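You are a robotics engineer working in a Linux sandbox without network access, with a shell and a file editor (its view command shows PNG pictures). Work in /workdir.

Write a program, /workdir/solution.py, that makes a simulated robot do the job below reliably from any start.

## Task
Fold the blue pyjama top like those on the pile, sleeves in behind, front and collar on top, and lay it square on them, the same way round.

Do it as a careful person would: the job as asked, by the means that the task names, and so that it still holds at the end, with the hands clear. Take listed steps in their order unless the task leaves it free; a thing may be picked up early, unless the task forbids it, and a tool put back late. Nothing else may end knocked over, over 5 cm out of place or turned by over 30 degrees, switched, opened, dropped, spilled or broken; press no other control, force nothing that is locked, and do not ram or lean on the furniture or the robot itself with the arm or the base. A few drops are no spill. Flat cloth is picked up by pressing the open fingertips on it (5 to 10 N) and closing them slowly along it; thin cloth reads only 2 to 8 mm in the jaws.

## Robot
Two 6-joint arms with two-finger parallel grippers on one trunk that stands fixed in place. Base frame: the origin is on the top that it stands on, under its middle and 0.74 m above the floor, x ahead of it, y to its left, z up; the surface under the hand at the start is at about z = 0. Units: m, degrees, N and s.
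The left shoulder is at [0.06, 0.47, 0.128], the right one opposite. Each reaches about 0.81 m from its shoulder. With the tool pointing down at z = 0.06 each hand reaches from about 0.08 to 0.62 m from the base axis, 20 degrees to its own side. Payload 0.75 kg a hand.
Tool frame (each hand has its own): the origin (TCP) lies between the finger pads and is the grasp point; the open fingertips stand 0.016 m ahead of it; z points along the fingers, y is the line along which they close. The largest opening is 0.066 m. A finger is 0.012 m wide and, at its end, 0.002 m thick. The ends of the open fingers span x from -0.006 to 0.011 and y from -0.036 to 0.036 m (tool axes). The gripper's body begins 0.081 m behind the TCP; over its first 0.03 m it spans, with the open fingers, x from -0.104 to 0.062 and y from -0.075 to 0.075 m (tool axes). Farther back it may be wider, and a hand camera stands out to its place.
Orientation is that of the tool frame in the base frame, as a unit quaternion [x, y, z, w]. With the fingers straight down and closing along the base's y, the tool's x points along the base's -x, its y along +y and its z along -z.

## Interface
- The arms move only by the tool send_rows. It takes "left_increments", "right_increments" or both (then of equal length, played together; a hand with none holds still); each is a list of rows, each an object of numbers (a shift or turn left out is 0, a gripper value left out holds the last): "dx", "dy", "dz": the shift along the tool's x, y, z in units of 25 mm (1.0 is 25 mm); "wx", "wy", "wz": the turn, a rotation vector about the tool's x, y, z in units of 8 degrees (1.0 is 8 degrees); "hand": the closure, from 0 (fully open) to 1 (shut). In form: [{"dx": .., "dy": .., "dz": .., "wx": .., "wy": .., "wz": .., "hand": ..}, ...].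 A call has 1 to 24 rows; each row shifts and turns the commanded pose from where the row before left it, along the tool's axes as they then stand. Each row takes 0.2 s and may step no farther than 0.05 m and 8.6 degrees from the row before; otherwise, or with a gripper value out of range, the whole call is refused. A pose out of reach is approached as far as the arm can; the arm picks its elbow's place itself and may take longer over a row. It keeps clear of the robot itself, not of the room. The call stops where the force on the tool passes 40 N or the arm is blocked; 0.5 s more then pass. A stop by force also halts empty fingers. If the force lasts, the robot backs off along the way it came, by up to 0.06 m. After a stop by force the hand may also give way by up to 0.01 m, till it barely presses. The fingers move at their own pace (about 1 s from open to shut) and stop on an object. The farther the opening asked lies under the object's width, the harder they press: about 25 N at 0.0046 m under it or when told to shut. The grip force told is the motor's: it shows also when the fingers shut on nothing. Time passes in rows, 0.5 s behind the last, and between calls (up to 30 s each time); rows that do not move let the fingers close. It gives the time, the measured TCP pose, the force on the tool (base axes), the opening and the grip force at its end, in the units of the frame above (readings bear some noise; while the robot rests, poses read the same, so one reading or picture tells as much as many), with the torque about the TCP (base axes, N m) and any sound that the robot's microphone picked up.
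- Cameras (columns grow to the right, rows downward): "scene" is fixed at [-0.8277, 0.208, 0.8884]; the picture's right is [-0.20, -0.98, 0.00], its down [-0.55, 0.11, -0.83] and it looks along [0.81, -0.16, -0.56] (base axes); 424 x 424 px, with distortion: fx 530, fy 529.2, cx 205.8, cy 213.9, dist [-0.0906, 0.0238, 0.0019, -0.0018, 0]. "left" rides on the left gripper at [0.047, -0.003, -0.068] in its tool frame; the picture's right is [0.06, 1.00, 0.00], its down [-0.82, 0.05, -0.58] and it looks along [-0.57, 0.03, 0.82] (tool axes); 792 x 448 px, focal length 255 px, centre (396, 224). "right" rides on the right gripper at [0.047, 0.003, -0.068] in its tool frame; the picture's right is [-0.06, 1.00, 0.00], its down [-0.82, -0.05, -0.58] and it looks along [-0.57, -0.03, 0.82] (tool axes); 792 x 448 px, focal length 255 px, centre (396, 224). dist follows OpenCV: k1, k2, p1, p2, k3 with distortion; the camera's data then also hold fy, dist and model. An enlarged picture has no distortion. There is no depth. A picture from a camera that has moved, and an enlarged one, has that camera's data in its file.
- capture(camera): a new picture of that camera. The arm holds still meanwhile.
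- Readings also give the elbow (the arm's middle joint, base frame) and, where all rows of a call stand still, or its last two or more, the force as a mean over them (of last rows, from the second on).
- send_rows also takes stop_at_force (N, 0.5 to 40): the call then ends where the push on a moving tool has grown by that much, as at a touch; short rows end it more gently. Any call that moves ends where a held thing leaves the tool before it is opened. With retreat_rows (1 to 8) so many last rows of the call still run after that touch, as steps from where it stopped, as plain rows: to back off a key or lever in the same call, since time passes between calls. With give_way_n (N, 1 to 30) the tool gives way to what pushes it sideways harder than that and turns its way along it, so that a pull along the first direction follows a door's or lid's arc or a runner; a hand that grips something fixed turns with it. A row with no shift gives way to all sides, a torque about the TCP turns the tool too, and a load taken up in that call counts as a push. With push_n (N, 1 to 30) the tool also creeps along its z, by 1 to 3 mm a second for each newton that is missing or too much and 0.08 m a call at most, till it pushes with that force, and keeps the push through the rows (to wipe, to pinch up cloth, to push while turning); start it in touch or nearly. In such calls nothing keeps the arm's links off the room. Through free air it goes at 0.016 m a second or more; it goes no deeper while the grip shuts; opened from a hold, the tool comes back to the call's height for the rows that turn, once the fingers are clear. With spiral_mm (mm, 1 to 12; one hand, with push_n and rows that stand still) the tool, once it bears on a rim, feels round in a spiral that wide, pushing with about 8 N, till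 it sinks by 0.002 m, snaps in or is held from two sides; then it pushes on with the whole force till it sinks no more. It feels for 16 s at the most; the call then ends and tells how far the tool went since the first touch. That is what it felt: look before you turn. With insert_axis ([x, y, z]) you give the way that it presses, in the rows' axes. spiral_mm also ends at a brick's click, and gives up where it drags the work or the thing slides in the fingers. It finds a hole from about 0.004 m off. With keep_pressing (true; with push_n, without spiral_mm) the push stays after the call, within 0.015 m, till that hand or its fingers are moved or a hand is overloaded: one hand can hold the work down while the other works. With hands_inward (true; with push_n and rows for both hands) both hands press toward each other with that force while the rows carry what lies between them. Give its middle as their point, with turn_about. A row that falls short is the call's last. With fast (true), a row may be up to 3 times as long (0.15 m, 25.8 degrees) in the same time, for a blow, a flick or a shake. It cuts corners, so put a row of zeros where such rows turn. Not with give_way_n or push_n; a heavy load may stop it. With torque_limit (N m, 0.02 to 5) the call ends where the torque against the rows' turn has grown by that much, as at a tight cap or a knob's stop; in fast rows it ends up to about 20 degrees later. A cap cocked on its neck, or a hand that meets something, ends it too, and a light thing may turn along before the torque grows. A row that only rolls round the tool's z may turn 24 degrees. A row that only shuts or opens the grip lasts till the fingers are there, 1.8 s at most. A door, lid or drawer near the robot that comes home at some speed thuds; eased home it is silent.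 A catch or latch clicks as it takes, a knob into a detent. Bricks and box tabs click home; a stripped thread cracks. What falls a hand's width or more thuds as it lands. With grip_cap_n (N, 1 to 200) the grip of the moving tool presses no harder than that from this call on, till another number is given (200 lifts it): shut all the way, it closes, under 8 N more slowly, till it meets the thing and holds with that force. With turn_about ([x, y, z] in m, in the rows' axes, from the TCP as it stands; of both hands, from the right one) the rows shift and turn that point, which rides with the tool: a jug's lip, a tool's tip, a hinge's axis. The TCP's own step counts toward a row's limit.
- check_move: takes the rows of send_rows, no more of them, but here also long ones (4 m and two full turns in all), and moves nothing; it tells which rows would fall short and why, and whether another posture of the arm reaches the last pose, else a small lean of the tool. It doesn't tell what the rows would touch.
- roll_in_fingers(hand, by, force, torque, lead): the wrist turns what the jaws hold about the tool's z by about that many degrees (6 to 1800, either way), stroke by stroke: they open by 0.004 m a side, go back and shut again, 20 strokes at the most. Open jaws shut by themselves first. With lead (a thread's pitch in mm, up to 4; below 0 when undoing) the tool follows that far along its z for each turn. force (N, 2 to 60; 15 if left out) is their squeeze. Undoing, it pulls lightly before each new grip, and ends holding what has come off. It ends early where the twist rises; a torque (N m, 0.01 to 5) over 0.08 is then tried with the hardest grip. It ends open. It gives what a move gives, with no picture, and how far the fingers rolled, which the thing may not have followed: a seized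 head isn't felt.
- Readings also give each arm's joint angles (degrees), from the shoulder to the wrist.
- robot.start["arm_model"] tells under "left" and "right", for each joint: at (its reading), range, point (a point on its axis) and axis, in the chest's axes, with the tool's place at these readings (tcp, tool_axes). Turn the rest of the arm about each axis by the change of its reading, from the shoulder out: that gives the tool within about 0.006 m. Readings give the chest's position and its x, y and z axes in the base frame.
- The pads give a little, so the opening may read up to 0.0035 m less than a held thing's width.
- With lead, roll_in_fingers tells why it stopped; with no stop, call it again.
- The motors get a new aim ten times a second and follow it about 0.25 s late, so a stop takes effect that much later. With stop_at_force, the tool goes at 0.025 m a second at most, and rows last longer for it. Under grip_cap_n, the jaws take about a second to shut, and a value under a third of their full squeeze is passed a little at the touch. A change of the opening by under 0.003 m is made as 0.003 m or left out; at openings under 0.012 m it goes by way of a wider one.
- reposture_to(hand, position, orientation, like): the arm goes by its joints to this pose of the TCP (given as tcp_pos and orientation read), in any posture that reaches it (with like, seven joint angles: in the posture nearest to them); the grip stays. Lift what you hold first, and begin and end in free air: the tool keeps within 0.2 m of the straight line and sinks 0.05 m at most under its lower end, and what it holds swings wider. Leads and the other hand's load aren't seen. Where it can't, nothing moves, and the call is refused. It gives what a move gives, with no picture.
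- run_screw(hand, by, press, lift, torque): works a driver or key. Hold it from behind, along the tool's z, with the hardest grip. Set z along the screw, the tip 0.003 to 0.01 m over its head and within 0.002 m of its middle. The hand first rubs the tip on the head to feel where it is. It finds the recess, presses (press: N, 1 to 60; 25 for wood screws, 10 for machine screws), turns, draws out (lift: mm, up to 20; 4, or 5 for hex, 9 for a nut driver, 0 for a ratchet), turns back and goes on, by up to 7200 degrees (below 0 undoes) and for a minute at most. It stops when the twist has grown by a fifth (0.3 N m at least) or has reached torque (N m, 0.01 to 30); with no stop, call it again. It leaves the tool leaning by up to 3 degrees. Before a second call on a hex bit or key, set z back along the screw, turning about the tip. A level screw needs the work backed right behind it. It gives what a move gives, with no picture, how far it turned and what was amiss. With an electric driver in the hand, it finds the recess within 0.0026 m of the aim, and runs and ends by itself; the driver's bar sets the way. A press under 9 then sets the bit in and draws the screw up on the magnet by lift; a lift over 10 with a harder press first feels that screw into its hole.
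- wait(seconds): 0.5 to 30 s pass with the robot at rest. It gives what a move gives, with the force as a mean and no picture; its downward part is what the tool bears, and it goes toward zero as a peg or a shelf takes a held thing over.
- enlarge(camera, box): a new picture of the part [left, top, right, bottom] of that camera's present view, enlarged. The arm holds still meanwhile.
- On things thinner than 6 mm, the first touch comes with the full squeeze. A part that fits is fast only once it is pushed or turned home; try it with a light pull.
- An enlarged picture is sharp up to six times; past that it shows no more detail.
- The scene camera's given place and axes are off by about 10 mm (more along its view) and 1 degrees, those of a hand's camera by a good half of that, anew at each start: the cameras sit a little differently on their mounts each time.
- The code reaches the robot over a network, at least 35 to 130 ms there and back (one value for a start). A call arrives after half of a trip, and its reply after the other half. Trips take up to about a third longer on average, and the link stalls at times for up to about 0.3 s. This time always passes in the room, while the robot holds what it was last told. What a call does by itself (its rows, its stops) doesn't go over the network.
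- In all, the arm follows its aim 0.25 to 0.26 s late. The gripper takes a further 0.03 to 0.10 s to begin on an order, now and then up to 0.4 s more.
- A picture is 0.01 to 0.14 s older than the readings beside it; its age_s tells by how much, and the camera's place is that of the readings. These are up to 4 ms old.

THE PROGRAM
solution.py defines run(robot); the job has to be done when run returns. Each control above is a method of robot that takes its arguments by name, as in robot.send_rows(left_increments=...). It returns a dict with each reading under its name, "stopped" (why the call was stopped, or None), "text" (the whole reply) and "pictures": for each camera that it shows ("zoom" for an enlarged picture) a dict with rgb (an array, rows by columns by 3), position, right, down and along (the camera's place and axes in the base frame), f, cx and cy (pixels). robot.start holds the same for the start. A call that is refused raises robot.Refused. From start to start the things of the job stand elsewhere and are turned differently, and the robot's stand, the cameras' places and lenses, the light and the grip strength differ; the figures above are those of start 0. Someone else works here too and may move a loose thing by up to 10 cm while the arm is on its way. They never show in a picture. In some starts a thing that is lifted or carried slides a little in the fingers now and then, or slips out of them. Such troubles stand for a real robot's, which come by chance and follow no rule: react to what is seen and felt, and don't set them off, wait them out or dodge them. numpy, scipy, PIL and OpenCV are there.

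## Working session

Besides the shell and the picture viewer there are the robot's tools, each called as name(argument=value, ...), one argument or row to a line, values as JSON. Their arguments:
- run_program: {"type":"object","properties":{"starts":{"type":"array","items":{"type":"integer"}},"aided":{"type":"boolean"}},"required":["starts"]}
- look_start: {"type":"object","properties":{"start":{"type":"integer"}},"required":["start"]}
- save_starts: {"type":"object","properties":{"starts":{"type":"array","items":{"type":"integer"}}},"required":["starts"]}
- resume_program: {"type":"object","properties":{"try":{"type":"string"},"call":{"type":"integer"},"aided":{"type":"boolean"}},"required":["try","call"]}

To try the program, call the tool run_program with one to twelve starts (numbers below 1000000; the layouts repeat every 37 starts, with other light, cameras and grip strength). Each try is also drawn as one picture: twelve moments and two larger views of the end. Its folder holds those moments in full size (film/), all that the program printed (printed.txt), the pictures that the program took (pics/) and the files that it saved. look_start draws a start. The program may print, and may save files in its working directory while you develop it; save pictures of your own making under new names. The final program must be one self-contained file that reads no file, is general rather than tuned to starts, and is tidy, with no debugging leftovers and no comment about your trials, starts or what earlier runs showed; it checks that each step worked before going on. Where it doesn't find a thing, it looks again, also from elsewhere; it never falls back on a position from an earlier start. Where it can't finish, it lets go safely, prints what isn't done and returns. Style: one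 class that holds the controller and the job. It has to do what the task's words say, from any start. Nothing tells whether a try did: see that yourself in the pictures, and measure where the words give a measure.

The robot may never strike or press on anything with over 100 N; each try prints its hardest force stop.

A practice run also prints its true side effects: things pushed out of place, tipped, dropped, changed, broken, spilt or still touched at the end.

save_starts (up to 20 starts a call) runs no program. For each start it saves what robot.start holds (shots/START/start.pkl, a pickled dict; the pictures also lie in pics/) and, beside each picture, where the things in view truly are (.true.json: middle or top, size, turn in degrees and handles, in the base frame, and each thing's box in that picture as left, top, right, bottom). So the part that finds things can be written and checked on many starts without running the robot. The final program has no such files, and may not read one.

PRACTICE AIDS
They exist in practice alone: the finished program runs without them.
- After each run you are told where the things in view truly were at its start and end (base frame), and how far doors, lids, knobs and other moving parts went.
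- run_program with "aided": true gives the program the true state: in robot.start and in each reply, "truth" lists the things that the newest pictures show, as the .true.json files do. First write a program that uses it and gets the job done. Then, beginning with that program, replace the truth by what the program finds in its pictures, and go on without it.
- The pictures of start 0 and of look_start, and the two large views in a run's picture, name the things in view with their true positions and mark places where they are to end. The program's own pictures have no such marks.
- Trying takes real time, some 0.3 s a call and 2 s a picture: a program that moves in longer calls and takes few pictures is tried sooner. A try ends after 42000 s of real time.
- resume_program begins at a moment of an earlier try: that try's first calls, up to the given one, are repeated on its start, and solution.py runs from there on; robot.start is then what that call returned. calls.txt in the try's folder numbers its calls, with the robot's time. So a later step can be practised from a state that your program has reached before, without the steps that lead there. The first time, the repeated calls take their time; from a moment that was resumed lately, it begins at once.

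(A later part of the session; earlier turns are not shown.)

View /workdir/v/m.png

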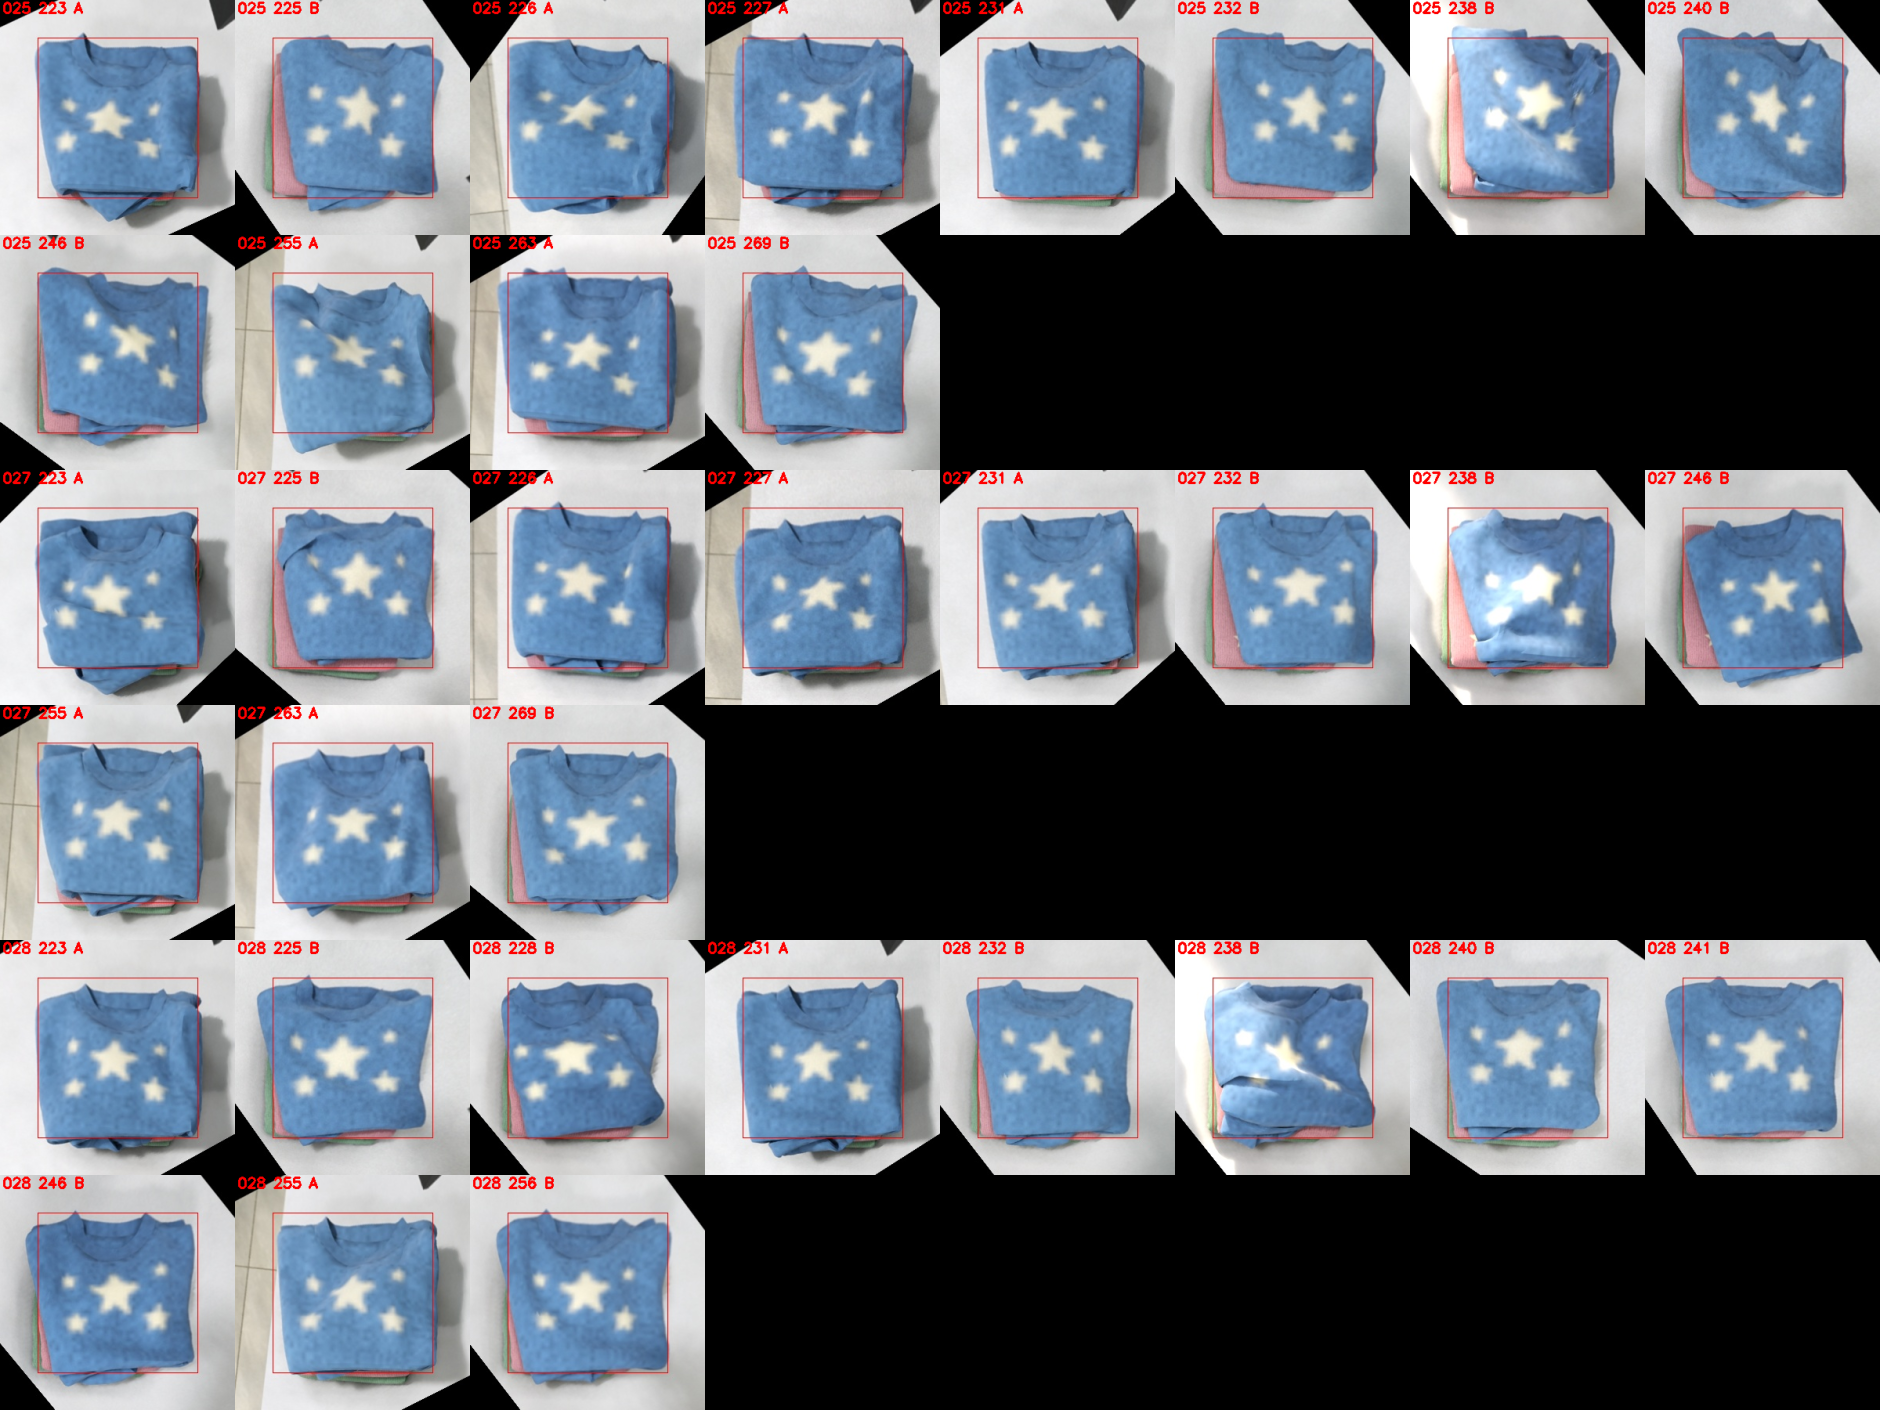

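```bash
cd /workdir && ls && wc -l src/*.py
```

```text
__pycache__
build.sh
final.sh
old
pics
queue.txt
runs
shots
solution.py
src
src_017
src_022
src_024
src_025
src_027
src_028
src_041
start0
tools
v
   440 src/a_head.py
   517 src/b_ctrl.py
   131 src/c1_push.py
   113 src/c2_spread.py
   138 src/c3_fold.py
   198 src/dev.py
    27 src/e10.py
     8 src/e11.py
    26 src/e12.py
    27 src/e13.py
    12 src/e14.py
    26 src/e15.py
    15 src/e16.py
    12 src/e17.py
    17 src/e18.py
    20 src/e19.py
    11 src/e20.py
    12 src/e21.py
    15 src/e22.py
    18 src/e23.py
    14 src/e24.py
    22 src/e25.py
     8 src/e26.py
    22 src/e4.py
    27 src/e5.py
    90 src/e6.py
   112 src/e7.py
    69 src/e8.py
    31 src/e9.py
     4 src/z_run.py
  2182 total
```

```bash
cd /workdir && cat src/a_head.py src/b_ctrl.py
```

```text
"""Fold the blue pyjama top and lay it on the pile."""
import itertools

import cv2
import numpy as np
from scipy import ndimage
from scipy.optimize import least_squares
from scipy.spatial.transform import Rotation
from scipy.stats import theilslopes

SIDES = ("left", "right")
SIGN = {"left": 1, "right": -1}
OTHER = {"left": "right", "right": "left"}
UP = np.array([0.0, 0.0, 1.0])

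# The arm: shoulder, links, joint limits, and the fingers in the tool frame.
SHOULDER = {hand: np.array([0.06, 0.47 * SIGN[hand], 0.128]) for hand in SIDES}
UPPER_ARM, FOREARM, HAND = np.array([0.06, 0.0, 0.3]), 0.3, 0.2
JOINT_MIN = np.array([-165.0, -96.0, 28.0, -115.0, 12.0, -162.0])
JOINT_MAX = np.array([165.0, 64.0, 168.0, 115.0, 117.0, 162.0])
FLANGE_TO_TOOL = np.array([[0.0, 0.0, 1.0], [0.0, 1.0, 0.0], [-1.0, 0.0, 0.0]])
FINGER_TIPS = np.array([[0.0063, -0.0347, 0.02], [0.0063, 0.0347, 0.02]])
TIP = 0.016

# By how many degrees friction makes each joint trail its command.
FRICTION = np.array([0.2, 0.7, 0.58, 0.1, 0.3, 0.1])

# The hand as balls (x, y, z in the tool frame, radius), and what stands round it (radius, height).
HAND_BALLS = np.array(
    [[x, side * y, z, radius] for side in (1, -1) for x, y, z, radius in (
        (0.004, 0.039, -0.002, 0.008), (-0.003, 0.049, -0.046, 0.011), (-0.007, 0.07, -0.088, 0.012),
        (-0.098, 0.015, -0.113, 0.014), (0.0, 0.04, -0.105, 0.018))]
    + [[0.053, 0, -0.086, 0.009], [0, 0, -0.03, 0.01], [-0.055, 0, -0.12, 0.015], [0, 0, -0.159, 0.041],
       [0, 0, -0.203, 0.028]])
BALL_RADII = np.r_[HAND_BALLS[:, 3], np.full(6, 0.04)]
ARM_BASE, POST_FOOT = (0.117, 0.096), (0.055, 0.072)
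WORK_DEPTH = 0.56

# The pile: half its side and its height. Pushed this far off its middle, it slides along these curves (1/m).
HALF, HALF_SEEN, PILE_TOP = 0.1, 0.092, 0.05
PUSH_OFFSETS, PUSH_CURVES = np.array([-0.054, -0.04, 0.0, 0.04, 0.054]), np.array([-6.5, -3.5, 0.0, 3.5, 6.5])
PUSHES = np.meshgrid(np.arange(4), PUSH_CURVES, np.arange(0, 0.25, 0.015), indexing="ij")

# The fingertips push at this level, after this run-up, to which they come down from this far behind and this high.
PUSH_LEVEL, PUSH_RUN_UP, PUSH_ABOVE = 0.01, 0.03, (0.025, 0.11)

# By how much cloth and arm give in a push: along it, and in degrees for each unit of its curve.
PUSH_GIVE = (0.005, 0.5)
PUSH_STYLES = [(hand, style) for style in ((30, 0), (30, 180), (18, 0), (18, 180)) for hand in SIDES]

# The print on a folded top: x across it, y toward the collar, z above the table.
STARS = np.array([[-0.0094, -0.0209, 0.0492], [0.0398, -0.0552, 0.0513], [-0.0565, -0.0582, 0.0493],
                  [-0.0616, -0.0008, 0.0421], [0.0437, 0.0009, 0.0421]])

# The blue top: half its span when it is held out by the cuffs, and how far its collar lies beyond the big star.
HALF_SPAN, COLLAR = 0.347, 0.12

# Along the cloth from its hem to the big star it measures at least this much, unless it is rucked.
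SMOOTH_LENGTH = 0.28

# Where it is pinched (beyond the big star, off its middle line): beside the collar, and on the fold along its side.
NECK_PINCH, SIDE_PINCH, FOLD_MARGIN = (0.077, 0.088), (0.075, 0.1), 0.018

# What the jaws read with any cloth in them, and with all layers of the doubled top.
HELD, ALL_LAYERS = 0.0012, 0.0028
NECK_OPENINGS, NECK_FORCE, LINE_OPENINGS = (0.031, 0.031, 0.033), 4.0, (0.045, 0.052, 0.06)

# The way on which the top is laid out from its cuffs: distance from its hem, and height.
SPREAD_WAY = [(-0.02, 0.36), (0.0, 0.31), (0.11, 0.18), (0.235, 0.09)]

# The way on which it is lifted by its side: the shares of its way and of its turn to the pile, its offset and its height.
RISE = [(0, 0, 0.1, 0.08), (0.05, 0, 0.1, 0.2), (0.25, 0.25, 0.08, 0.28), (0.45, 0.5, 0.05, 0.36), (0.62, 0.8, 0.02, 0.44)]

# The way on which it is laid on the pile in pleats: across the pile, toward its collar, above its top, and how much
# higher and farther across than the collar's end the folded end is held.
HANG = [(-0.008, 0.1, 0.49, 0.0, 0.0), (0.007, 0.063, 0.535, 0.0, 0.0)]
PLEATS = [[(0.017, 0.063, 0.5, 0.0, 0.0), (0.072, 0.085, 0.41, 0.0, 0.0)],
          [(0.02, 0.089, 0.33, 0.005, -0.005), (0.0, 0.085, 0.3, 0.01, -0.007), (-0.028, 0.025, 0.28, 0.02, -0.01),
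           (-0.05, 0.02, 0.262, 0.02, -0.01), (-0.142, 0.027, 0.207, 0.01, -0.025)],
          [(-0.108, 0.027, 0.195, 0.01, -0.02), (-0.03, 0.019, 0.168, 0.007, -0.008)],
          [(0.037, 0.009, 0.11, 0.003, 0.002), (0.068, 0.008, 0.06, 0.0, 0.004), (0.075, 0.008, 0.042, 0.0, 0.004)]]
SIDE_LEAN, SWEEP = 35, 0.015

# The hands draw apart by this share of their height, so that the cloth stays taut between them.
TAUT = 0.04

# Hands that reach out lean away from the robot, so what hangs from them comes down farther out by this much.
DRIFT = np.array([0.003, 0.0])

# How far cloth may peek out on each side of the folded top before it is tucked in; how deep, and at what lean.
PEEKS, TUCK_DEPTH, TUCK_LEAN = np.array([0.016, 0.018, 0.018, 0.013]), 0.015, 50

# Successive strokes on one side: how far beside the peak each is made, and at what height.
STROKES = [(0.0, 0.058), (-0.012, 0.062), (0.012, 0.059)]

# The map of the table: its columns run along x and its rows along y.
CELL, MAP_CORNER, MAP_SHAPE = 0.002, np.array([-0.2, -0.7]), (700, 450)
MAP = np.stack(np.meshgrid(np.arange(MAP_SHAPE[1]), np.arange(MAP_SHAPE[0])), -1) * CELL + MAP_CORNER

# Spread of the joints' zero errors (degrees) and of the camera's seat (mm, degrees).
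ERROR_SPREAD = np.array([1.5, 1.0, 1.2, 2.5, 2.5, 2.5, 4.0, 4.0, 4.0, 0.6, 0.6, 0.6])


def closure_for(opening):
    return 1 - opening / 0.066


def unit(v):
    v = np.asarray(v, float)
    return v / np.linalg.norm(v)


def angle_of(x, y):
    return np.degrees(np.arctan2(y, x))


def heading(v):
    return angle_of(v[..., 0], v[..., 1])


def direction(angle):
    return np.stack([np.cos(np.radians(angle)), np.sin(np.radians(angle))], -1)


def wrap(angle):
    return (angle + 180.0) % 360.0 - 180.0


def at(xy, z):
    """Points of the plane, given a third value."""
    return np.stack(np.broadcast_arrays(xy[..., 0], xy[..., 1], z), -1)


def rot(axis, angle):
    """Rotation by so many degrees about axis 0, 1 or 2."""
    c, s = np.cos(np.radians(angle)), np.sin(np.radians(angle))
    i, j = (axis + 1) % 3, (axis + 2) % 3
    m = np.zeros(np.shape(angle) + (3, 3))
    m[..., axis, axis], m[..., i, i], m[..., i, j], m[..., j, i], m[..., j, j] = 1.0, c, -s, s, c
    return m


def tool(yaw, lean=0.0, roll=0.0):
    """Fingers down, leaning toward the heading yaw and closing across it, then rolled."""
    return rot(2, yaw) @ rot(1, 180.0 - lean) @ rot(2, -roll)


def touching(xy, axes, z=0.0):
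    """The pose at which the fingertips stand on the level z at xy."""
    drop = -TIP * axes[..., 2, 2] + np.maximum(0.006 * axes[..., 2, 0], -0.011 * axes[..., 2, 0])
    return at(xy - TIP * axes[..., :2, 2], z + drop), axes


def forward(hand, q):
    """TCP position and tool axes for six joint angles."""
    s = -SIGN[hand]
    upper = rot(2, s * q[..., 0]) @ rot(1, q[..., 1])
    fore = upper @ rot(1, q[..., 2] - 90.0)
    flange = fore @ rot(0, s * q[..., 3]) @ rot(1, q[..., 4]) @ rot(0, s * q[..., 5])
    return SHOULDER[hand] + upper @ UPPER_ARM + FOREARM * fore[..., 0] + HAND * flange[..., 0], flange @ FLANGE_TO_TOOL


def inverse(hand, p, axes):
    """Elbow-up joint angles for TCP poses; not a number beyond the arm's length."""
    s, upper = -SIGN[hand], np.linalg.norm(UPPER_ARM)
    wrist = p - HAND * axes[..., 2] - SHOULDER[hand]
    out, span = np.hypot(wrist[..., 0], wrist[..., 1]), np.linalg.norm(wrist, axis=-1)
    span = np.where((span > 0.06) & (span < upper + FOREARM), span, np.nan)
    rise = np.arctan2(wrist[..., 2], out) + np.arccos((upper ** 2 + span ** 2 - FOREARM ** 2) / (2 * upper * span))
    shoulder = 90.0 - np.degrees(rise + np.arctan2(UPPER_ARM[0], UPPER_ARM[2]))
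    dip = -angle_of(out - upper * np.cos(rise), wrist[..., 2] - upper * np.sin(rise))
    m = np.swapaxes(rot(2, heading(wrist)) @ rot(1, dip), -1, -2) @ axes @ FLANGE_TO_TOOL.T
    return np.stack([s * heading(wrist), shoulder, dip - shoulder + 90.0, s * angle_of(-m[..., 2, 0], m[..., 1, 0]),
                     np.degrees(np.arccos(np.clip(m[..., 0, 0], -1, 1))), s * angle_of(m[..., 0, 2], m[..., 0, 1])], -1)


def arm_balls(hand, p, axes):
    """Centres of the balls that cover hand and forearm, and the upper arm's direction."""
    q = inverse(hand, p, axes)
    upper = rot(2, -SIGN[hand] * q[..., 0]) @ rot(1, q[..., 1])
    wrist, elbow = (p - HAND * axes[..., 2])[..., None, :], (SHOULDER[hand] + upper @ UPPER_ARM)[..., None, :]
    centres = [p[..., None, :] + HAND_BALLS[:, :3] @ np.swapaxes(axes, -1, -2),
               wrist + np.linspace(0, 1, 7)[1:, None] * (elbow - wrist)]
    return np.concatenate(centres, -2), upper[..., 2]


def clearance(hand, p, axes):
    """Room between the arm and its own base, its upper arm and the post."""
    centres, upper = arm_balls(hand, p, axes)

    def from_drum(xy, radius, height):
        return np.maximum(np.linalg.norm(centres[..., :2] - xy, axis=-1) - radius, centres[..., 2] - height)

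    offset = centres - SHOULDER[hand]
    along = np.clip((offset * upper[..., None, :]).sum(-1), 0.0, 0.3)[..., None] * upper[..., None, :]
    own = np.minimum(from_drum(SHOULDER[hand][:2], *ARM_BASE), np.linalg.norm(offset - along, axis=-1) - 0.057)
    own[..., len(HAND_BALLS):] = np.inf
    pole = np.hypot(centres[..., 0] - 0.033 + 0.34 * centres[..., 2], centres[..., 1]) - 0.023
    return (np.minimum(np.minimum(own, pole), from_drum(0.0, *POST_FOOT)) - BALL_RADII).min(-1)


def separation(left, right):
    """Room between the two arms in these poses."""
    a, b = arm_balls("left", *left)[0], arm_balls("right", *right)[0]
    gaps = np.linalg.norm(a[..., :, None, :] - b[..., None, :, :], axis=-1) - BALL_RADII[:, None] - BALL_RADII
    return gaps.min((-1, -2))


def reaches(hand, p, axes, room=0.012):
    """Whether the arm takes these poses with its joints off their limits and with room to spare."""
    q = inverse(hand, p, axes)
    front = (arm_balls(hand, p, axes)[0][..., 0] + BALL_RADII).max(-1)
    return ((q > JOINT_MIN) & (q < JOINT_MAX)).all(-1) & (clearance(hand, p, axes) > room) & (front < WORK_DEPTH)


def pushed(pile, side, curve, length):
    """A pile's pose (x, y, yaw) after a push along an arc, and the pose of the fingertips behind it."""
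    turn = np.degrees(curve * length)
    start = pile[..., 2] + 90.0 * side
    centre = pile[..., :2] + (length * np.sinc(turn / 360))[..., None] * direction(start + turn / 2)
    aside = np.interp(curve, PUSH_CURVES, PUSH_OFFSETS)[..., None]
    tips = centre - HALF * direction(start + turn) + aside * direction(start + turn - 90)
    return at(centre, pile[..., 2] + turn), at(tips, start + turn)


def drawn_back(tips, distance):
    return at(tips[..., :2] - distance * direction(tips[..., 2]), tips[..., 2])


def pushing_pose(tips, style, z=PUSH_LEVEL):
    return touching(tips[..., :2], tool(tips[..., 2], *style), z)


def pose_miss(pile, goal):
    """How far piles are from a pose, with 5 degrees counted as a centimetre."""
    return np.hypot(np.linalg.norm(pile[..., :2] - goal[:2], axis=-1), wrap(pile[..., 2] - goal[2]) / 500)


def project(view, points):
    """Pixels and depths of points of the base frame."""
    v = (np.asarray(points) - view["origin"]) @ view["axes"]
    return view["centre"] + view["f"] * v[..., :2] / np.maximum(v[..., 2:], 1e-3), v[..., 2]


def on_plane(view, pixels, z=0.0):
    """Where the rays of pixels meet the level z."""
    xy = (np.asarray(pixels, float) - view["centre"]) / view["f"]
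    rays = np.concatenate([xy, np.ones_like(xy[..., :1])], -1) @ view["axes"].T
    return view["origin"] + rays * (z - view["origin"][2]) / np.minimum(rays[..., 2:], -1e-3)


def fit_rigid(model, seen):
    """Turn (degrees) and shift that lay model points on seen points, in the plane."""
    a, b = model - model.mean(0), seen - seen.mean(0)
    angle = angle_of((a * b).sum(), (a[:, 0] * b[:, 1] - a[:, 1] * b[:, 0]).sum())
    return angle, seen.mean(0) - rot(2, angle)[:2, :2] @ model.mean(0)


def largest_blob(mask):
    labels, count = ndimage.label(mask, np.ones((3, 3)))
    return labels == 1 + np.argmax(np.bincount(labels.ravel())[1:]) if count else mask


def disc(radius):
    return cv2.getStructuringElement(cv2.MORPH_ELLIPSE, (2 * radius + 1, 2 * radius + 1))


def opened(mask, radius):
    return cv2.morphologyEx(mask.astype(np.uint8), cv2.MORPH_OPEN, disc(radius)) > 0


def closed(mask, radius):
    return cv2.morphologyEx(mask.astype(np.uint8), cv2.MORPH_CLOSE, disc(radius)) > 0


def grown(mask, radius):
    return cv2.dilate(mask.astype(np.uint8), disc(radius)) > 0


def colours(view):
    """The picture's channels, smoothed and scaled so that the table is white."""
    rgb = cv2.GaussianBlur(view["rgb"].astype(np.float32), (0, 0), 0.9) / view["white"]
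    return rgb[..., 0], rgb[..., 1], rgb[..., 2]


def solid(mask):
    """A mask of cloth on the map with its specks dropped and its print filled in."""
    return ndimage.binary_fill_holes(closed(opened(mask, 1), 9))


def pink_mask(channels):
    """The pink cloth, told by its want of green, which is the same in warm and in cold light."""
    r, g, b = (np.log(channel + 0.02) for channel in channels)
    want = (r + b) / 2 - g
    return opened((want > 0.085) & (want < 0.38) & (r > b - 0.03) & (channels[0] > 0.12), 1)


def blue_mask(rgb):
    """The blue cloth in a picture whose colours are scaled so that the table is white."""
    r, g, b = np.moveaxis(cv2.GaussianBlur(rgb, (0, 0), 0.7), -1, 0)
    return (b - r > 0.055 + 0.14 * b) & (g - r > 0.33 * (b - r)) & (b > g)


def green_mask(rgb):
    r, g, b = np.moveaxis(cv2.GaussianBlur(rgb, (0, 0), 0.7), -1, 0)
    return opened((g > 1.15 * r + 0.01) & (g > 1.08 * b + 0.01), 1)


def print_blobs(view, cloth):
    """Middles and areas of the light patches that the cloth's mask encloses."""
    red = colours(view)[0] + colours(view)[1]
    labels, count = ndimage.label(ndimage.binary_fill_holes(cloth) & ~cloth)
    blobs = []
    for index in range(1, count + 1):
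        hole = labels == index
        if hole.sum() < 6:
            continue
        near = grown(hole, 2)
        ground, light = np.median(red[grown(hole, 4) & ~near]), np.percentile(red[hole], 90)
        if light > 1.15 * ground and np.percentile(red[near], 3) > 0.6 * ground:
            weight = np.clip(((red - ground) / (light - ground) - 0.2) / 0.6, 0, 1) * near
            blobs.append((*ndimage.center_of_mass(weight)[::-1], weight.sum()))
    return np.array(sorted(blobs, key=lambda blob: -blob[2])[:8]).reshape(-1, 3)


def match_stars(view, cloth, z):
    """Which stars of the print show at which pixels, or None."""
    blobs = print_blobs(view, cloth)
    if len(blobs) < 4:
        return None
    seen, model, best = on_plane(view, blobs[:, :2], z)[:, :2], STARS[:, :2], None
    for big, other, star in itertools.product(range(2), range(len(seen)), range(1, 5)):
< truncated lines 333-696 >
...p, axes) in poses.items()},
                    closure_for(openings[0]))
        for attempt, opening in enumerate(openings):
            start = closure_for(opening)
            if attempt:
                self.hold_still(hands, [start])
            spots = {hand: poses[hand][0] + at(attempt * nudges[hand], 0.0) for hand in hands}
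            self.move({hand: self.nearest(hand, spots[hand] + 0.022 * UP, poses[hand][1]) for hand in hands}, step=0.03)
            lag = {hand: (spots[hand] - self.pose(hand)[0]).clip(-0.008, 0.008) for hand in hands}
            self.move({hand: self.nearest(hand, spots[hand] + at(lag[hand], 0.002), poses[hand][1]) for hand in hands})
            self.press(hands, np.r_[np.full(4, start), np.linspace(start, 1, 2 + int(opening / 0.018))[1:]], force)
            if any(self.gap(hand) > 0.012 for hand in hands):
                self.hold_still(hands, [1.0, 1.0])
            hands = [hand for hand in hands if self.gap(hand) < least]
            if not hands:
                break
        return not hands

    def release(self, opening, rise=0.09):
        self.hold_still(SIDES, np.full(2, closure_for(opening)))
        self.move(self.lifted(SIDES, rise))

    # ----------------------------------------------------------------- cameras

    @staticmethod
    def camera_axes(picture):
        return Rotation.from_matrix(np.c_[picture["right"], picture["down"], picture["along"]]).as_matrix()

    def camera(self, hand, q, errors):
        """True place and axes of a hand's camera for joint readings q."""
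        p, axes = forward(hand, q + errors[:6])
        place, turn = self.seat[hand]
        return p + axes @ (place + errors[6:9] / 1000), axes @ turn @ Rotation.from_rotvec(errors[9:], True).as_matrix()

    def look(self, hand, box=None):
        """A picture of a hand's camera, whole or a box enlarged, with the camera's true pose."""
        if box is None:
            picture = self.robot.capture(camera=hand)["pictures"][hand]
        else:
            picture = self.robot.enlarge(camera=hand, box=box)["pictures"]["zoom"]
        axes = self.camera_axes(picture) @ self.seat[hand][1].T
        q = self.true_joints(hand, (picture["position"] - axes @ self.seat[hand][0], axes)) - self.errors[hand][:6]
        view = dict(hand=hand, q=q, rgb=picture["rgb"], f=picture["f"],
                    centre=np.array([picture["cx"], picture["cy"]]) - 0.5)
        view["origin"], view["axes"] = self.camera(hand, q, self.errors[hand])
        view["white"] = self.table_colour(view)
        return view

    def settle_at(self, poses):
        """Come to rest in free air, where the readings also show how the command has drifted."""
        self.travel(poses, 0.0)
        self.state = self.robot.wait(seconds=0.5)
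        for hand in poses:
            told, read = inverse(hand, *self.command[hand]), inverse(hand, *self.read_pose(hand))
            self.command[hand] = forward(hand, told + 0.25 * np.nan_to_num(read + self.lead[hand] - told))

    def table_colour(self, view):
        """The bare table's colour in a picture; its last known colour if too little of it shows."""
        rows, cols = np.mgrid[2:view["rgb"].shape[0]:4, 2:view["rgb"].shape[1]:4]
        spots = on_plane(view, np.stack([cols, rows], -1))
        rgb = view["rgb"][rows, cols].astype(np.float32) + 1
        known = self.white[view["hand"]]
        tint = rgb / (1.0 if known is None else known / known.max())
        grey = tint.max(-1) < (1.35 if known is None else 1.15) * tint.min(-1)
        grey &= (np.abs(spots[..., 0] - 0.18) < 0.18) & (np.abs(spots[..., 1]) < 0.6)
        grey &= rgb.mean(-1) > 0.5 * np.percentile(rgb.mean(-1), 90)
        if grey.sum() > 500:
            self.white[view["hand"]] = np.median(rgb[grey], axis=0)
        elif known is None:
            return np.percentile(rgb, 85, axis=(0, 1)).astype(np.float32)
        return self.white[view["hand"]]

    @staticmethod
    def box_around(pixels, margin):
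        """The smallest box of the picture's shape that holds the pixels."""
        low, high = np.min(pixels, 0) - margin, np.max(pixels, 0) + margin
        size = np.array([792, 448]) * np.clip(((high - low) / [792, 448]).max(), 0.2, 1.0)
        corner = np.clip((low + high - size) / 2, 0, [792, 448] - size)
        return [int(round(v)) for v in (*corner, *(corner + size))]

    def poses_that_show(self, hand, place, radius):
        """Joint angles, drawn at random, at which the camera sees a disc on the table clear of the fingers."""
        random = np.random.default_rng(0)
        p = random.uniform([0.12, -0.16, 0.16], [0.44, 0.62, 0.44], (30000, 3)) * [1, SIGN[hand], 1]
        axes = tool(heading(p - SHOULDER[hand]) + random.uniform(-60, 60, len(p)), random.uniform(-35, 45, len(p)),
                    random.uniform(-120, 120, len(p)))
        rim = place + at(radius * direction(np.arange(0, 360, 90)), 0.0)
        eye = p + axes @ self.seat[hand][0]
        seen = (rim - eye[:, None]) @ axes @ self.seat[hand][1]
        u, v = np.moveaxis(seen[..., :2] / np.maximum(seen[..., 2:], 1e-3), -1, 0)
        shows = ((np.abs(u) < 1.2) & (v > -0.82) & ((v < -0.25) | (np.abs(u) < 0.4 + 0.3 * v)) & (v < 0.6)).all(-1)
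        shows &= (eye - place)[:, 2] > 0.5 * np.linalg.norm(eye - place, axis=1)
        p, axes = p[shows], axes[shows]
        q = inverse(hand, p, axes)
        easy = (q[:, 4] > 20) & (np.abs(q[:, 3]) < 60) & (np.abs(q[:, 5]) < 130) & ((p - HAND * axes[..., 2])[:, 0] > 0.15)
        return q[easy & reaches(hand, p, axes, 0.04)]

    # ------------------------------------------------------------- calibration

    def sight_pile(self, hand):
        """Picture the pile. Gives its rough place and, if they show, its stars' pixels."""
        view = self.look(hand)
        self.brightest[hand] = np.maximum(self.brightest[hand], sum(colours(view)) / 3)
        pink = largest_blob(closed(pink_mask(colours(view)), 2))
        if pink.sum() < 250:
            return None, None
        pixels = np.argwhere(pink)[:, ::-1]
        place = on_plane(view, pixels, 0.045).mean(0)
        view = self.look(hand, self.box_around(pixels, 8))
        match = match_stars(view, largest_blob(pink_mask(colours(view))), 0.048)
        if match is None:
            return place, None
        return place, dict(view, rgb=None, stars=match[0], pixels=match[1])

    def find_pile(self):
        """Search the table with both cameras for the pile."""
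        for x, y, yaw in ((0.30, 0.34, -10), (0.20, 0.25, -20), (0.40, 0.45, 0), (0.32, 0.15, -60)):
            self.travel({hand: (np.array([x, y * SIGN[hand], 0.33]), tool(yaw * SIGN[hand], -2)) for hand in SIDES}, 0)
            places = [self.sight_pile(hand)[0] for hand in SIDES]
            places = [place for place in places if place is not None]
            if places:
                return max(places, key=lambda place: abs(place[1]))
        raise RuntimeError("no pile is in sight")

    @staticmethod
    def star_points(pile):
        return STARS @ rot(2, pile[2]).T + [pile[0], pile[1], 0.0]

    def star_rays(self, hand, q, errors, points):
        origin, axes = self.camera(hand, q, errors)
        v = (points - origin) @ axes
        return v[:, :2] / v[:, 2:]

    def telling_poses(self, hand, place, count, batch):
        """Poses, out of a batch of those that show the pile, that together tell most about the arm's errors."""
        points = self.star_points([place[0], place[1], 0.0])
        offers = []
        for q in self.poses_that_show(hand, place, 0.1)[batch::3][:100]:
            base = self.star_rays(hand, q, np.zeros(12), points)
            slope = [self.star_rays(hand, q, 0.01 * e * ERROR_SPREAD, points) - base for e in np.eye(12)]
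            slope += [self.star_rays(hand, q, np.zeros(12), points + 0.001 * e) - base for e in np.eye(3)[:2]]
            slope = np.array(slope).reshape(14, -1) / 0.01 / 0.003
            offers.append((q, slope @ slope.T))
        chosen, knowledge = [], np.eye(14)
        while offers and len(chosen) < count:
            q, gain = offers.pop(int(np.argmax([np.linalg.slogdet(knowledge + gain)[1] for _, gain in offers])))
            chosen.append(q)
            knowledge = knowledge + gain
        ordered = [inverse(hand, *self.aim(hand))]
        while chosen:
            ordered.append(chosen.pop(int(np.argmin([np.abs(q - ordered[-1]).max() for q in chosen]))))
        return [forward(hand, q) for q in ordered[1:]]

    def fit_errors(self):
        """Fit both arms' errors and the pile's poses to all sights. Gives the latest sights' misses in degrees."""
        tips = {hand: finger_tips(self.brightest[hand]) for hand in SIDES}
        x = np.zeros(24)
        for first, *_ in self.sights:
            yaw, shift = fit_rigid(STARS[first["stars"], :2], on_plane(first, first["pixels"], 0.048)[:, :2])
            x = np.r_[x, shift, yaw]

        def misses(x):
            errors = dict(zip(SIDES, x[:24].reshape(2, 12)))
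            return [self.star_rays(s["hand"], s["q"], errors[s["hand"]], self.star_points(pile)[s["stars"]])
                    - (s["pixels"] - s["centre"]) / s["f"]
                    for pile, sights in zip(x[24:].reshape(-1, 3), self.sights) for s in sights]

        def residuals(x):
            parts = [miss.ravel() / 0.003 for miss in misses(x)] + [x[:24] / np.tile(ERROR_SPREAD, 2)]
            for hand, errors in zip(SIDES, x[:24].reshape(2, 12)):
                if tips[hand] is not None:
                    place, turn = self.seat[hand]
                    v = (FINGER_TIPS - place - errors[6:9] / 1000) @ turn
                    v = v @ Rotation.from_rotvec(errors[9:], True).as_matrix()
                    seen = (tips[hand] - [395.5, 223.5]) / 255.3
                    parts.append((v[:, :2] / v[:, 2:] - seen).ravel() / 0.006)
            return np.concatenate(parts)

        for loss in ("linear", "soft_l1"):
            x = least_squares(residuals, x, loss=loss, f_scale=2.0, x_scale="jac", max_nfev=30).x
        self.errors = dict(zip(SIDES, x[:24].reshape(2, 12)))
        self.pile_home, self.pile = x[24:27], x[-3:]
        return np.array([np.degrees(np.abs(miss).mean()) for miss in misses(x)[-len(self.sights[-1]):]])

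    def gather_sights(self, place, sights):
        """Look at the print on the pile from many poses of each arm."""
        for hand in sorted(SIDES, key=lambda hand: -SIGN[hand] * place[1]):
            self.travel({OTHER[hand]: self.aside(OTHER[hand]), hand: self.home(hand)})
            for batch, count in enumerate((7, 3, 3)):
                for pose in self.telling_poses(hand, place, count, batch):
                    self.settle_at({hand: pose})
                    sights += filter(None, self.sight_pile(hand)[1:])
                if sights:
                    self.fit_errors()
                    place = at(self.pile, 0.045)
                if sum(sight["hand"] == hand for sight in sights) >= 6:
                    break

    def calibrate(self):
        """Learn where hands, cameras and the pile truly are, from the pile where it now stands."""
        before = self.errors
        for attempt in range(3):
            place = at(self.pile, 0.045) if self.sights and not attempt else self.find_pile()
            sights = []
            self.sights.append(sights)
            self.gather_sights(place, sights)
            if sights:
                good = [sight for sight, miss in zip(sights, self.fit_errors()) if miss < 0.3]
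                if len(good) >= len(sights) - 2 and all(sum(s["hand"] == hand for s in good) >= 3 for hand in SIDES):
                    sights[:] = good
                    self.fit_errors()
                    return
            self.sights.pop()
            self.errors = before
        raise RuntimeError("the cameras cannot be calibrated on the pile")

    # ------------------------------------------------------ the table from above

    def from_above(self, view, z):
        """A picture laid onto the map of the table: its colours, and where it shows anything."""
        pixels, depth = project(view, at(MAP, z))
        pixels = pixels.astype(np.float32)
        rgb = cv2.remap(view["rgb"].astype(np.float32) / view["white"], pixels, None, cv2.INTER_LINEAR)
        free = (~grown(self.brightest[view["hand"]] < 0.55, 4)).astype(np.uint8)
        shown = cv2.remap(free, pixels, None, cv2.INTER_NEAREST) > 0
        return rgb, shown & (depth > 0.05) & (pixels > 1).all(-1) & (pixels < [790, 446]).all(-1)

    def overlook(self, hand, spot):
        """A pose whose camera sees a band along x through the spot, clear of the fingers."""
        tilt, height, back = np.meshgrid(np.arange(-4, 56, 4), np.arange(0.32, 0.53, 0.03), [0.0, 0.04, 0.08, 0.12])
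        axes = tool(-90 * SIGN[hand], tilt)
        ray = axes @ rot(1, -8) @ UP
        p = at(spot + back[..., None] * unit([0.28, 0.25 * SIGN[hand]] - spot), 0.0)
        p = p + ray * (height / ray[..., 2])[..., None] - axes @ self.seat[hand][0]
        return self.cheapest(hand, p, axes, np.abs(tilt) - 120 * height + 500 * back)

    def survey(self, centre):
        """Map the table from above around a spot, each cell from its steepest view, and find the blue top on it."""
        steepest, mosaic = np.zeros(MAP_SHAPE), np.zeros(MAP_SHAPE + (3,), np.float32)
        bare = np.zeros(MAP_SHAPE, bool)
        for inner in SIDES:
            offsets = {hand: SIGN[hand] * (0.08 if hand == inner else 0.31) for hand in SIDES}
            self.settle_at({hand: self.overlook(hand, centre + np.array([0.0, offsets[hand]])) for hand in SIDES})
            for hand in SIDES:
                view = self.look(hand)
                rgb, shown = self.from_above(view, 0.004)
                steep = shown * view["origin"][2] / np.linalg.norm(MAP - view["origin"][:2], axis=2).clip(0.05)
                steep[grown(opened((rgb.max(2) < 0.3) & ~blue_mask(rgb), 4), 3)] *= 0.01
                mosaic[steep > steepest] = rgb[steep > steepest]
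                steepest = np.maximum(steepest, steep)
                bare |= (steep > 1.2) & (rgb.min(2) > 0.4) & ~grown(solid(blue_mask(rgb) | ~shown), 2)
        self.cloth = largest_blob(opened(solid(blue_mask(mosaic)) & ~bare, 2))
        self.mosaic = mosaic

    def overhead(self, hand, place, height):
        """A pose whose camera looks down on a place from straight above, or nearly, between the open fingers."""
        yaw, tilt, far = np.meshgrid(np.arange(0, 360, 15.0), np.arange(0, 40, 3.0), height + np.array([0, -0.03, -0.06]))
        toward = rot(2, heading(place - SHOULDER[hand]))
        axes = toward @ rot(1, -tilt) @ toward.T @ tool(yaw, 16)
        p = place - far[..., None] * (axes @ rot(1, -16) @ UP) - axes @ self.seat[hand][0]
        q = inverse(hand, p, axes)
        return self.cheapest(hand, p, axes, tilt - 150 * far + 0.04 * (np.abs(q[..., 3]) + np.abs(q[..., 5])))
```

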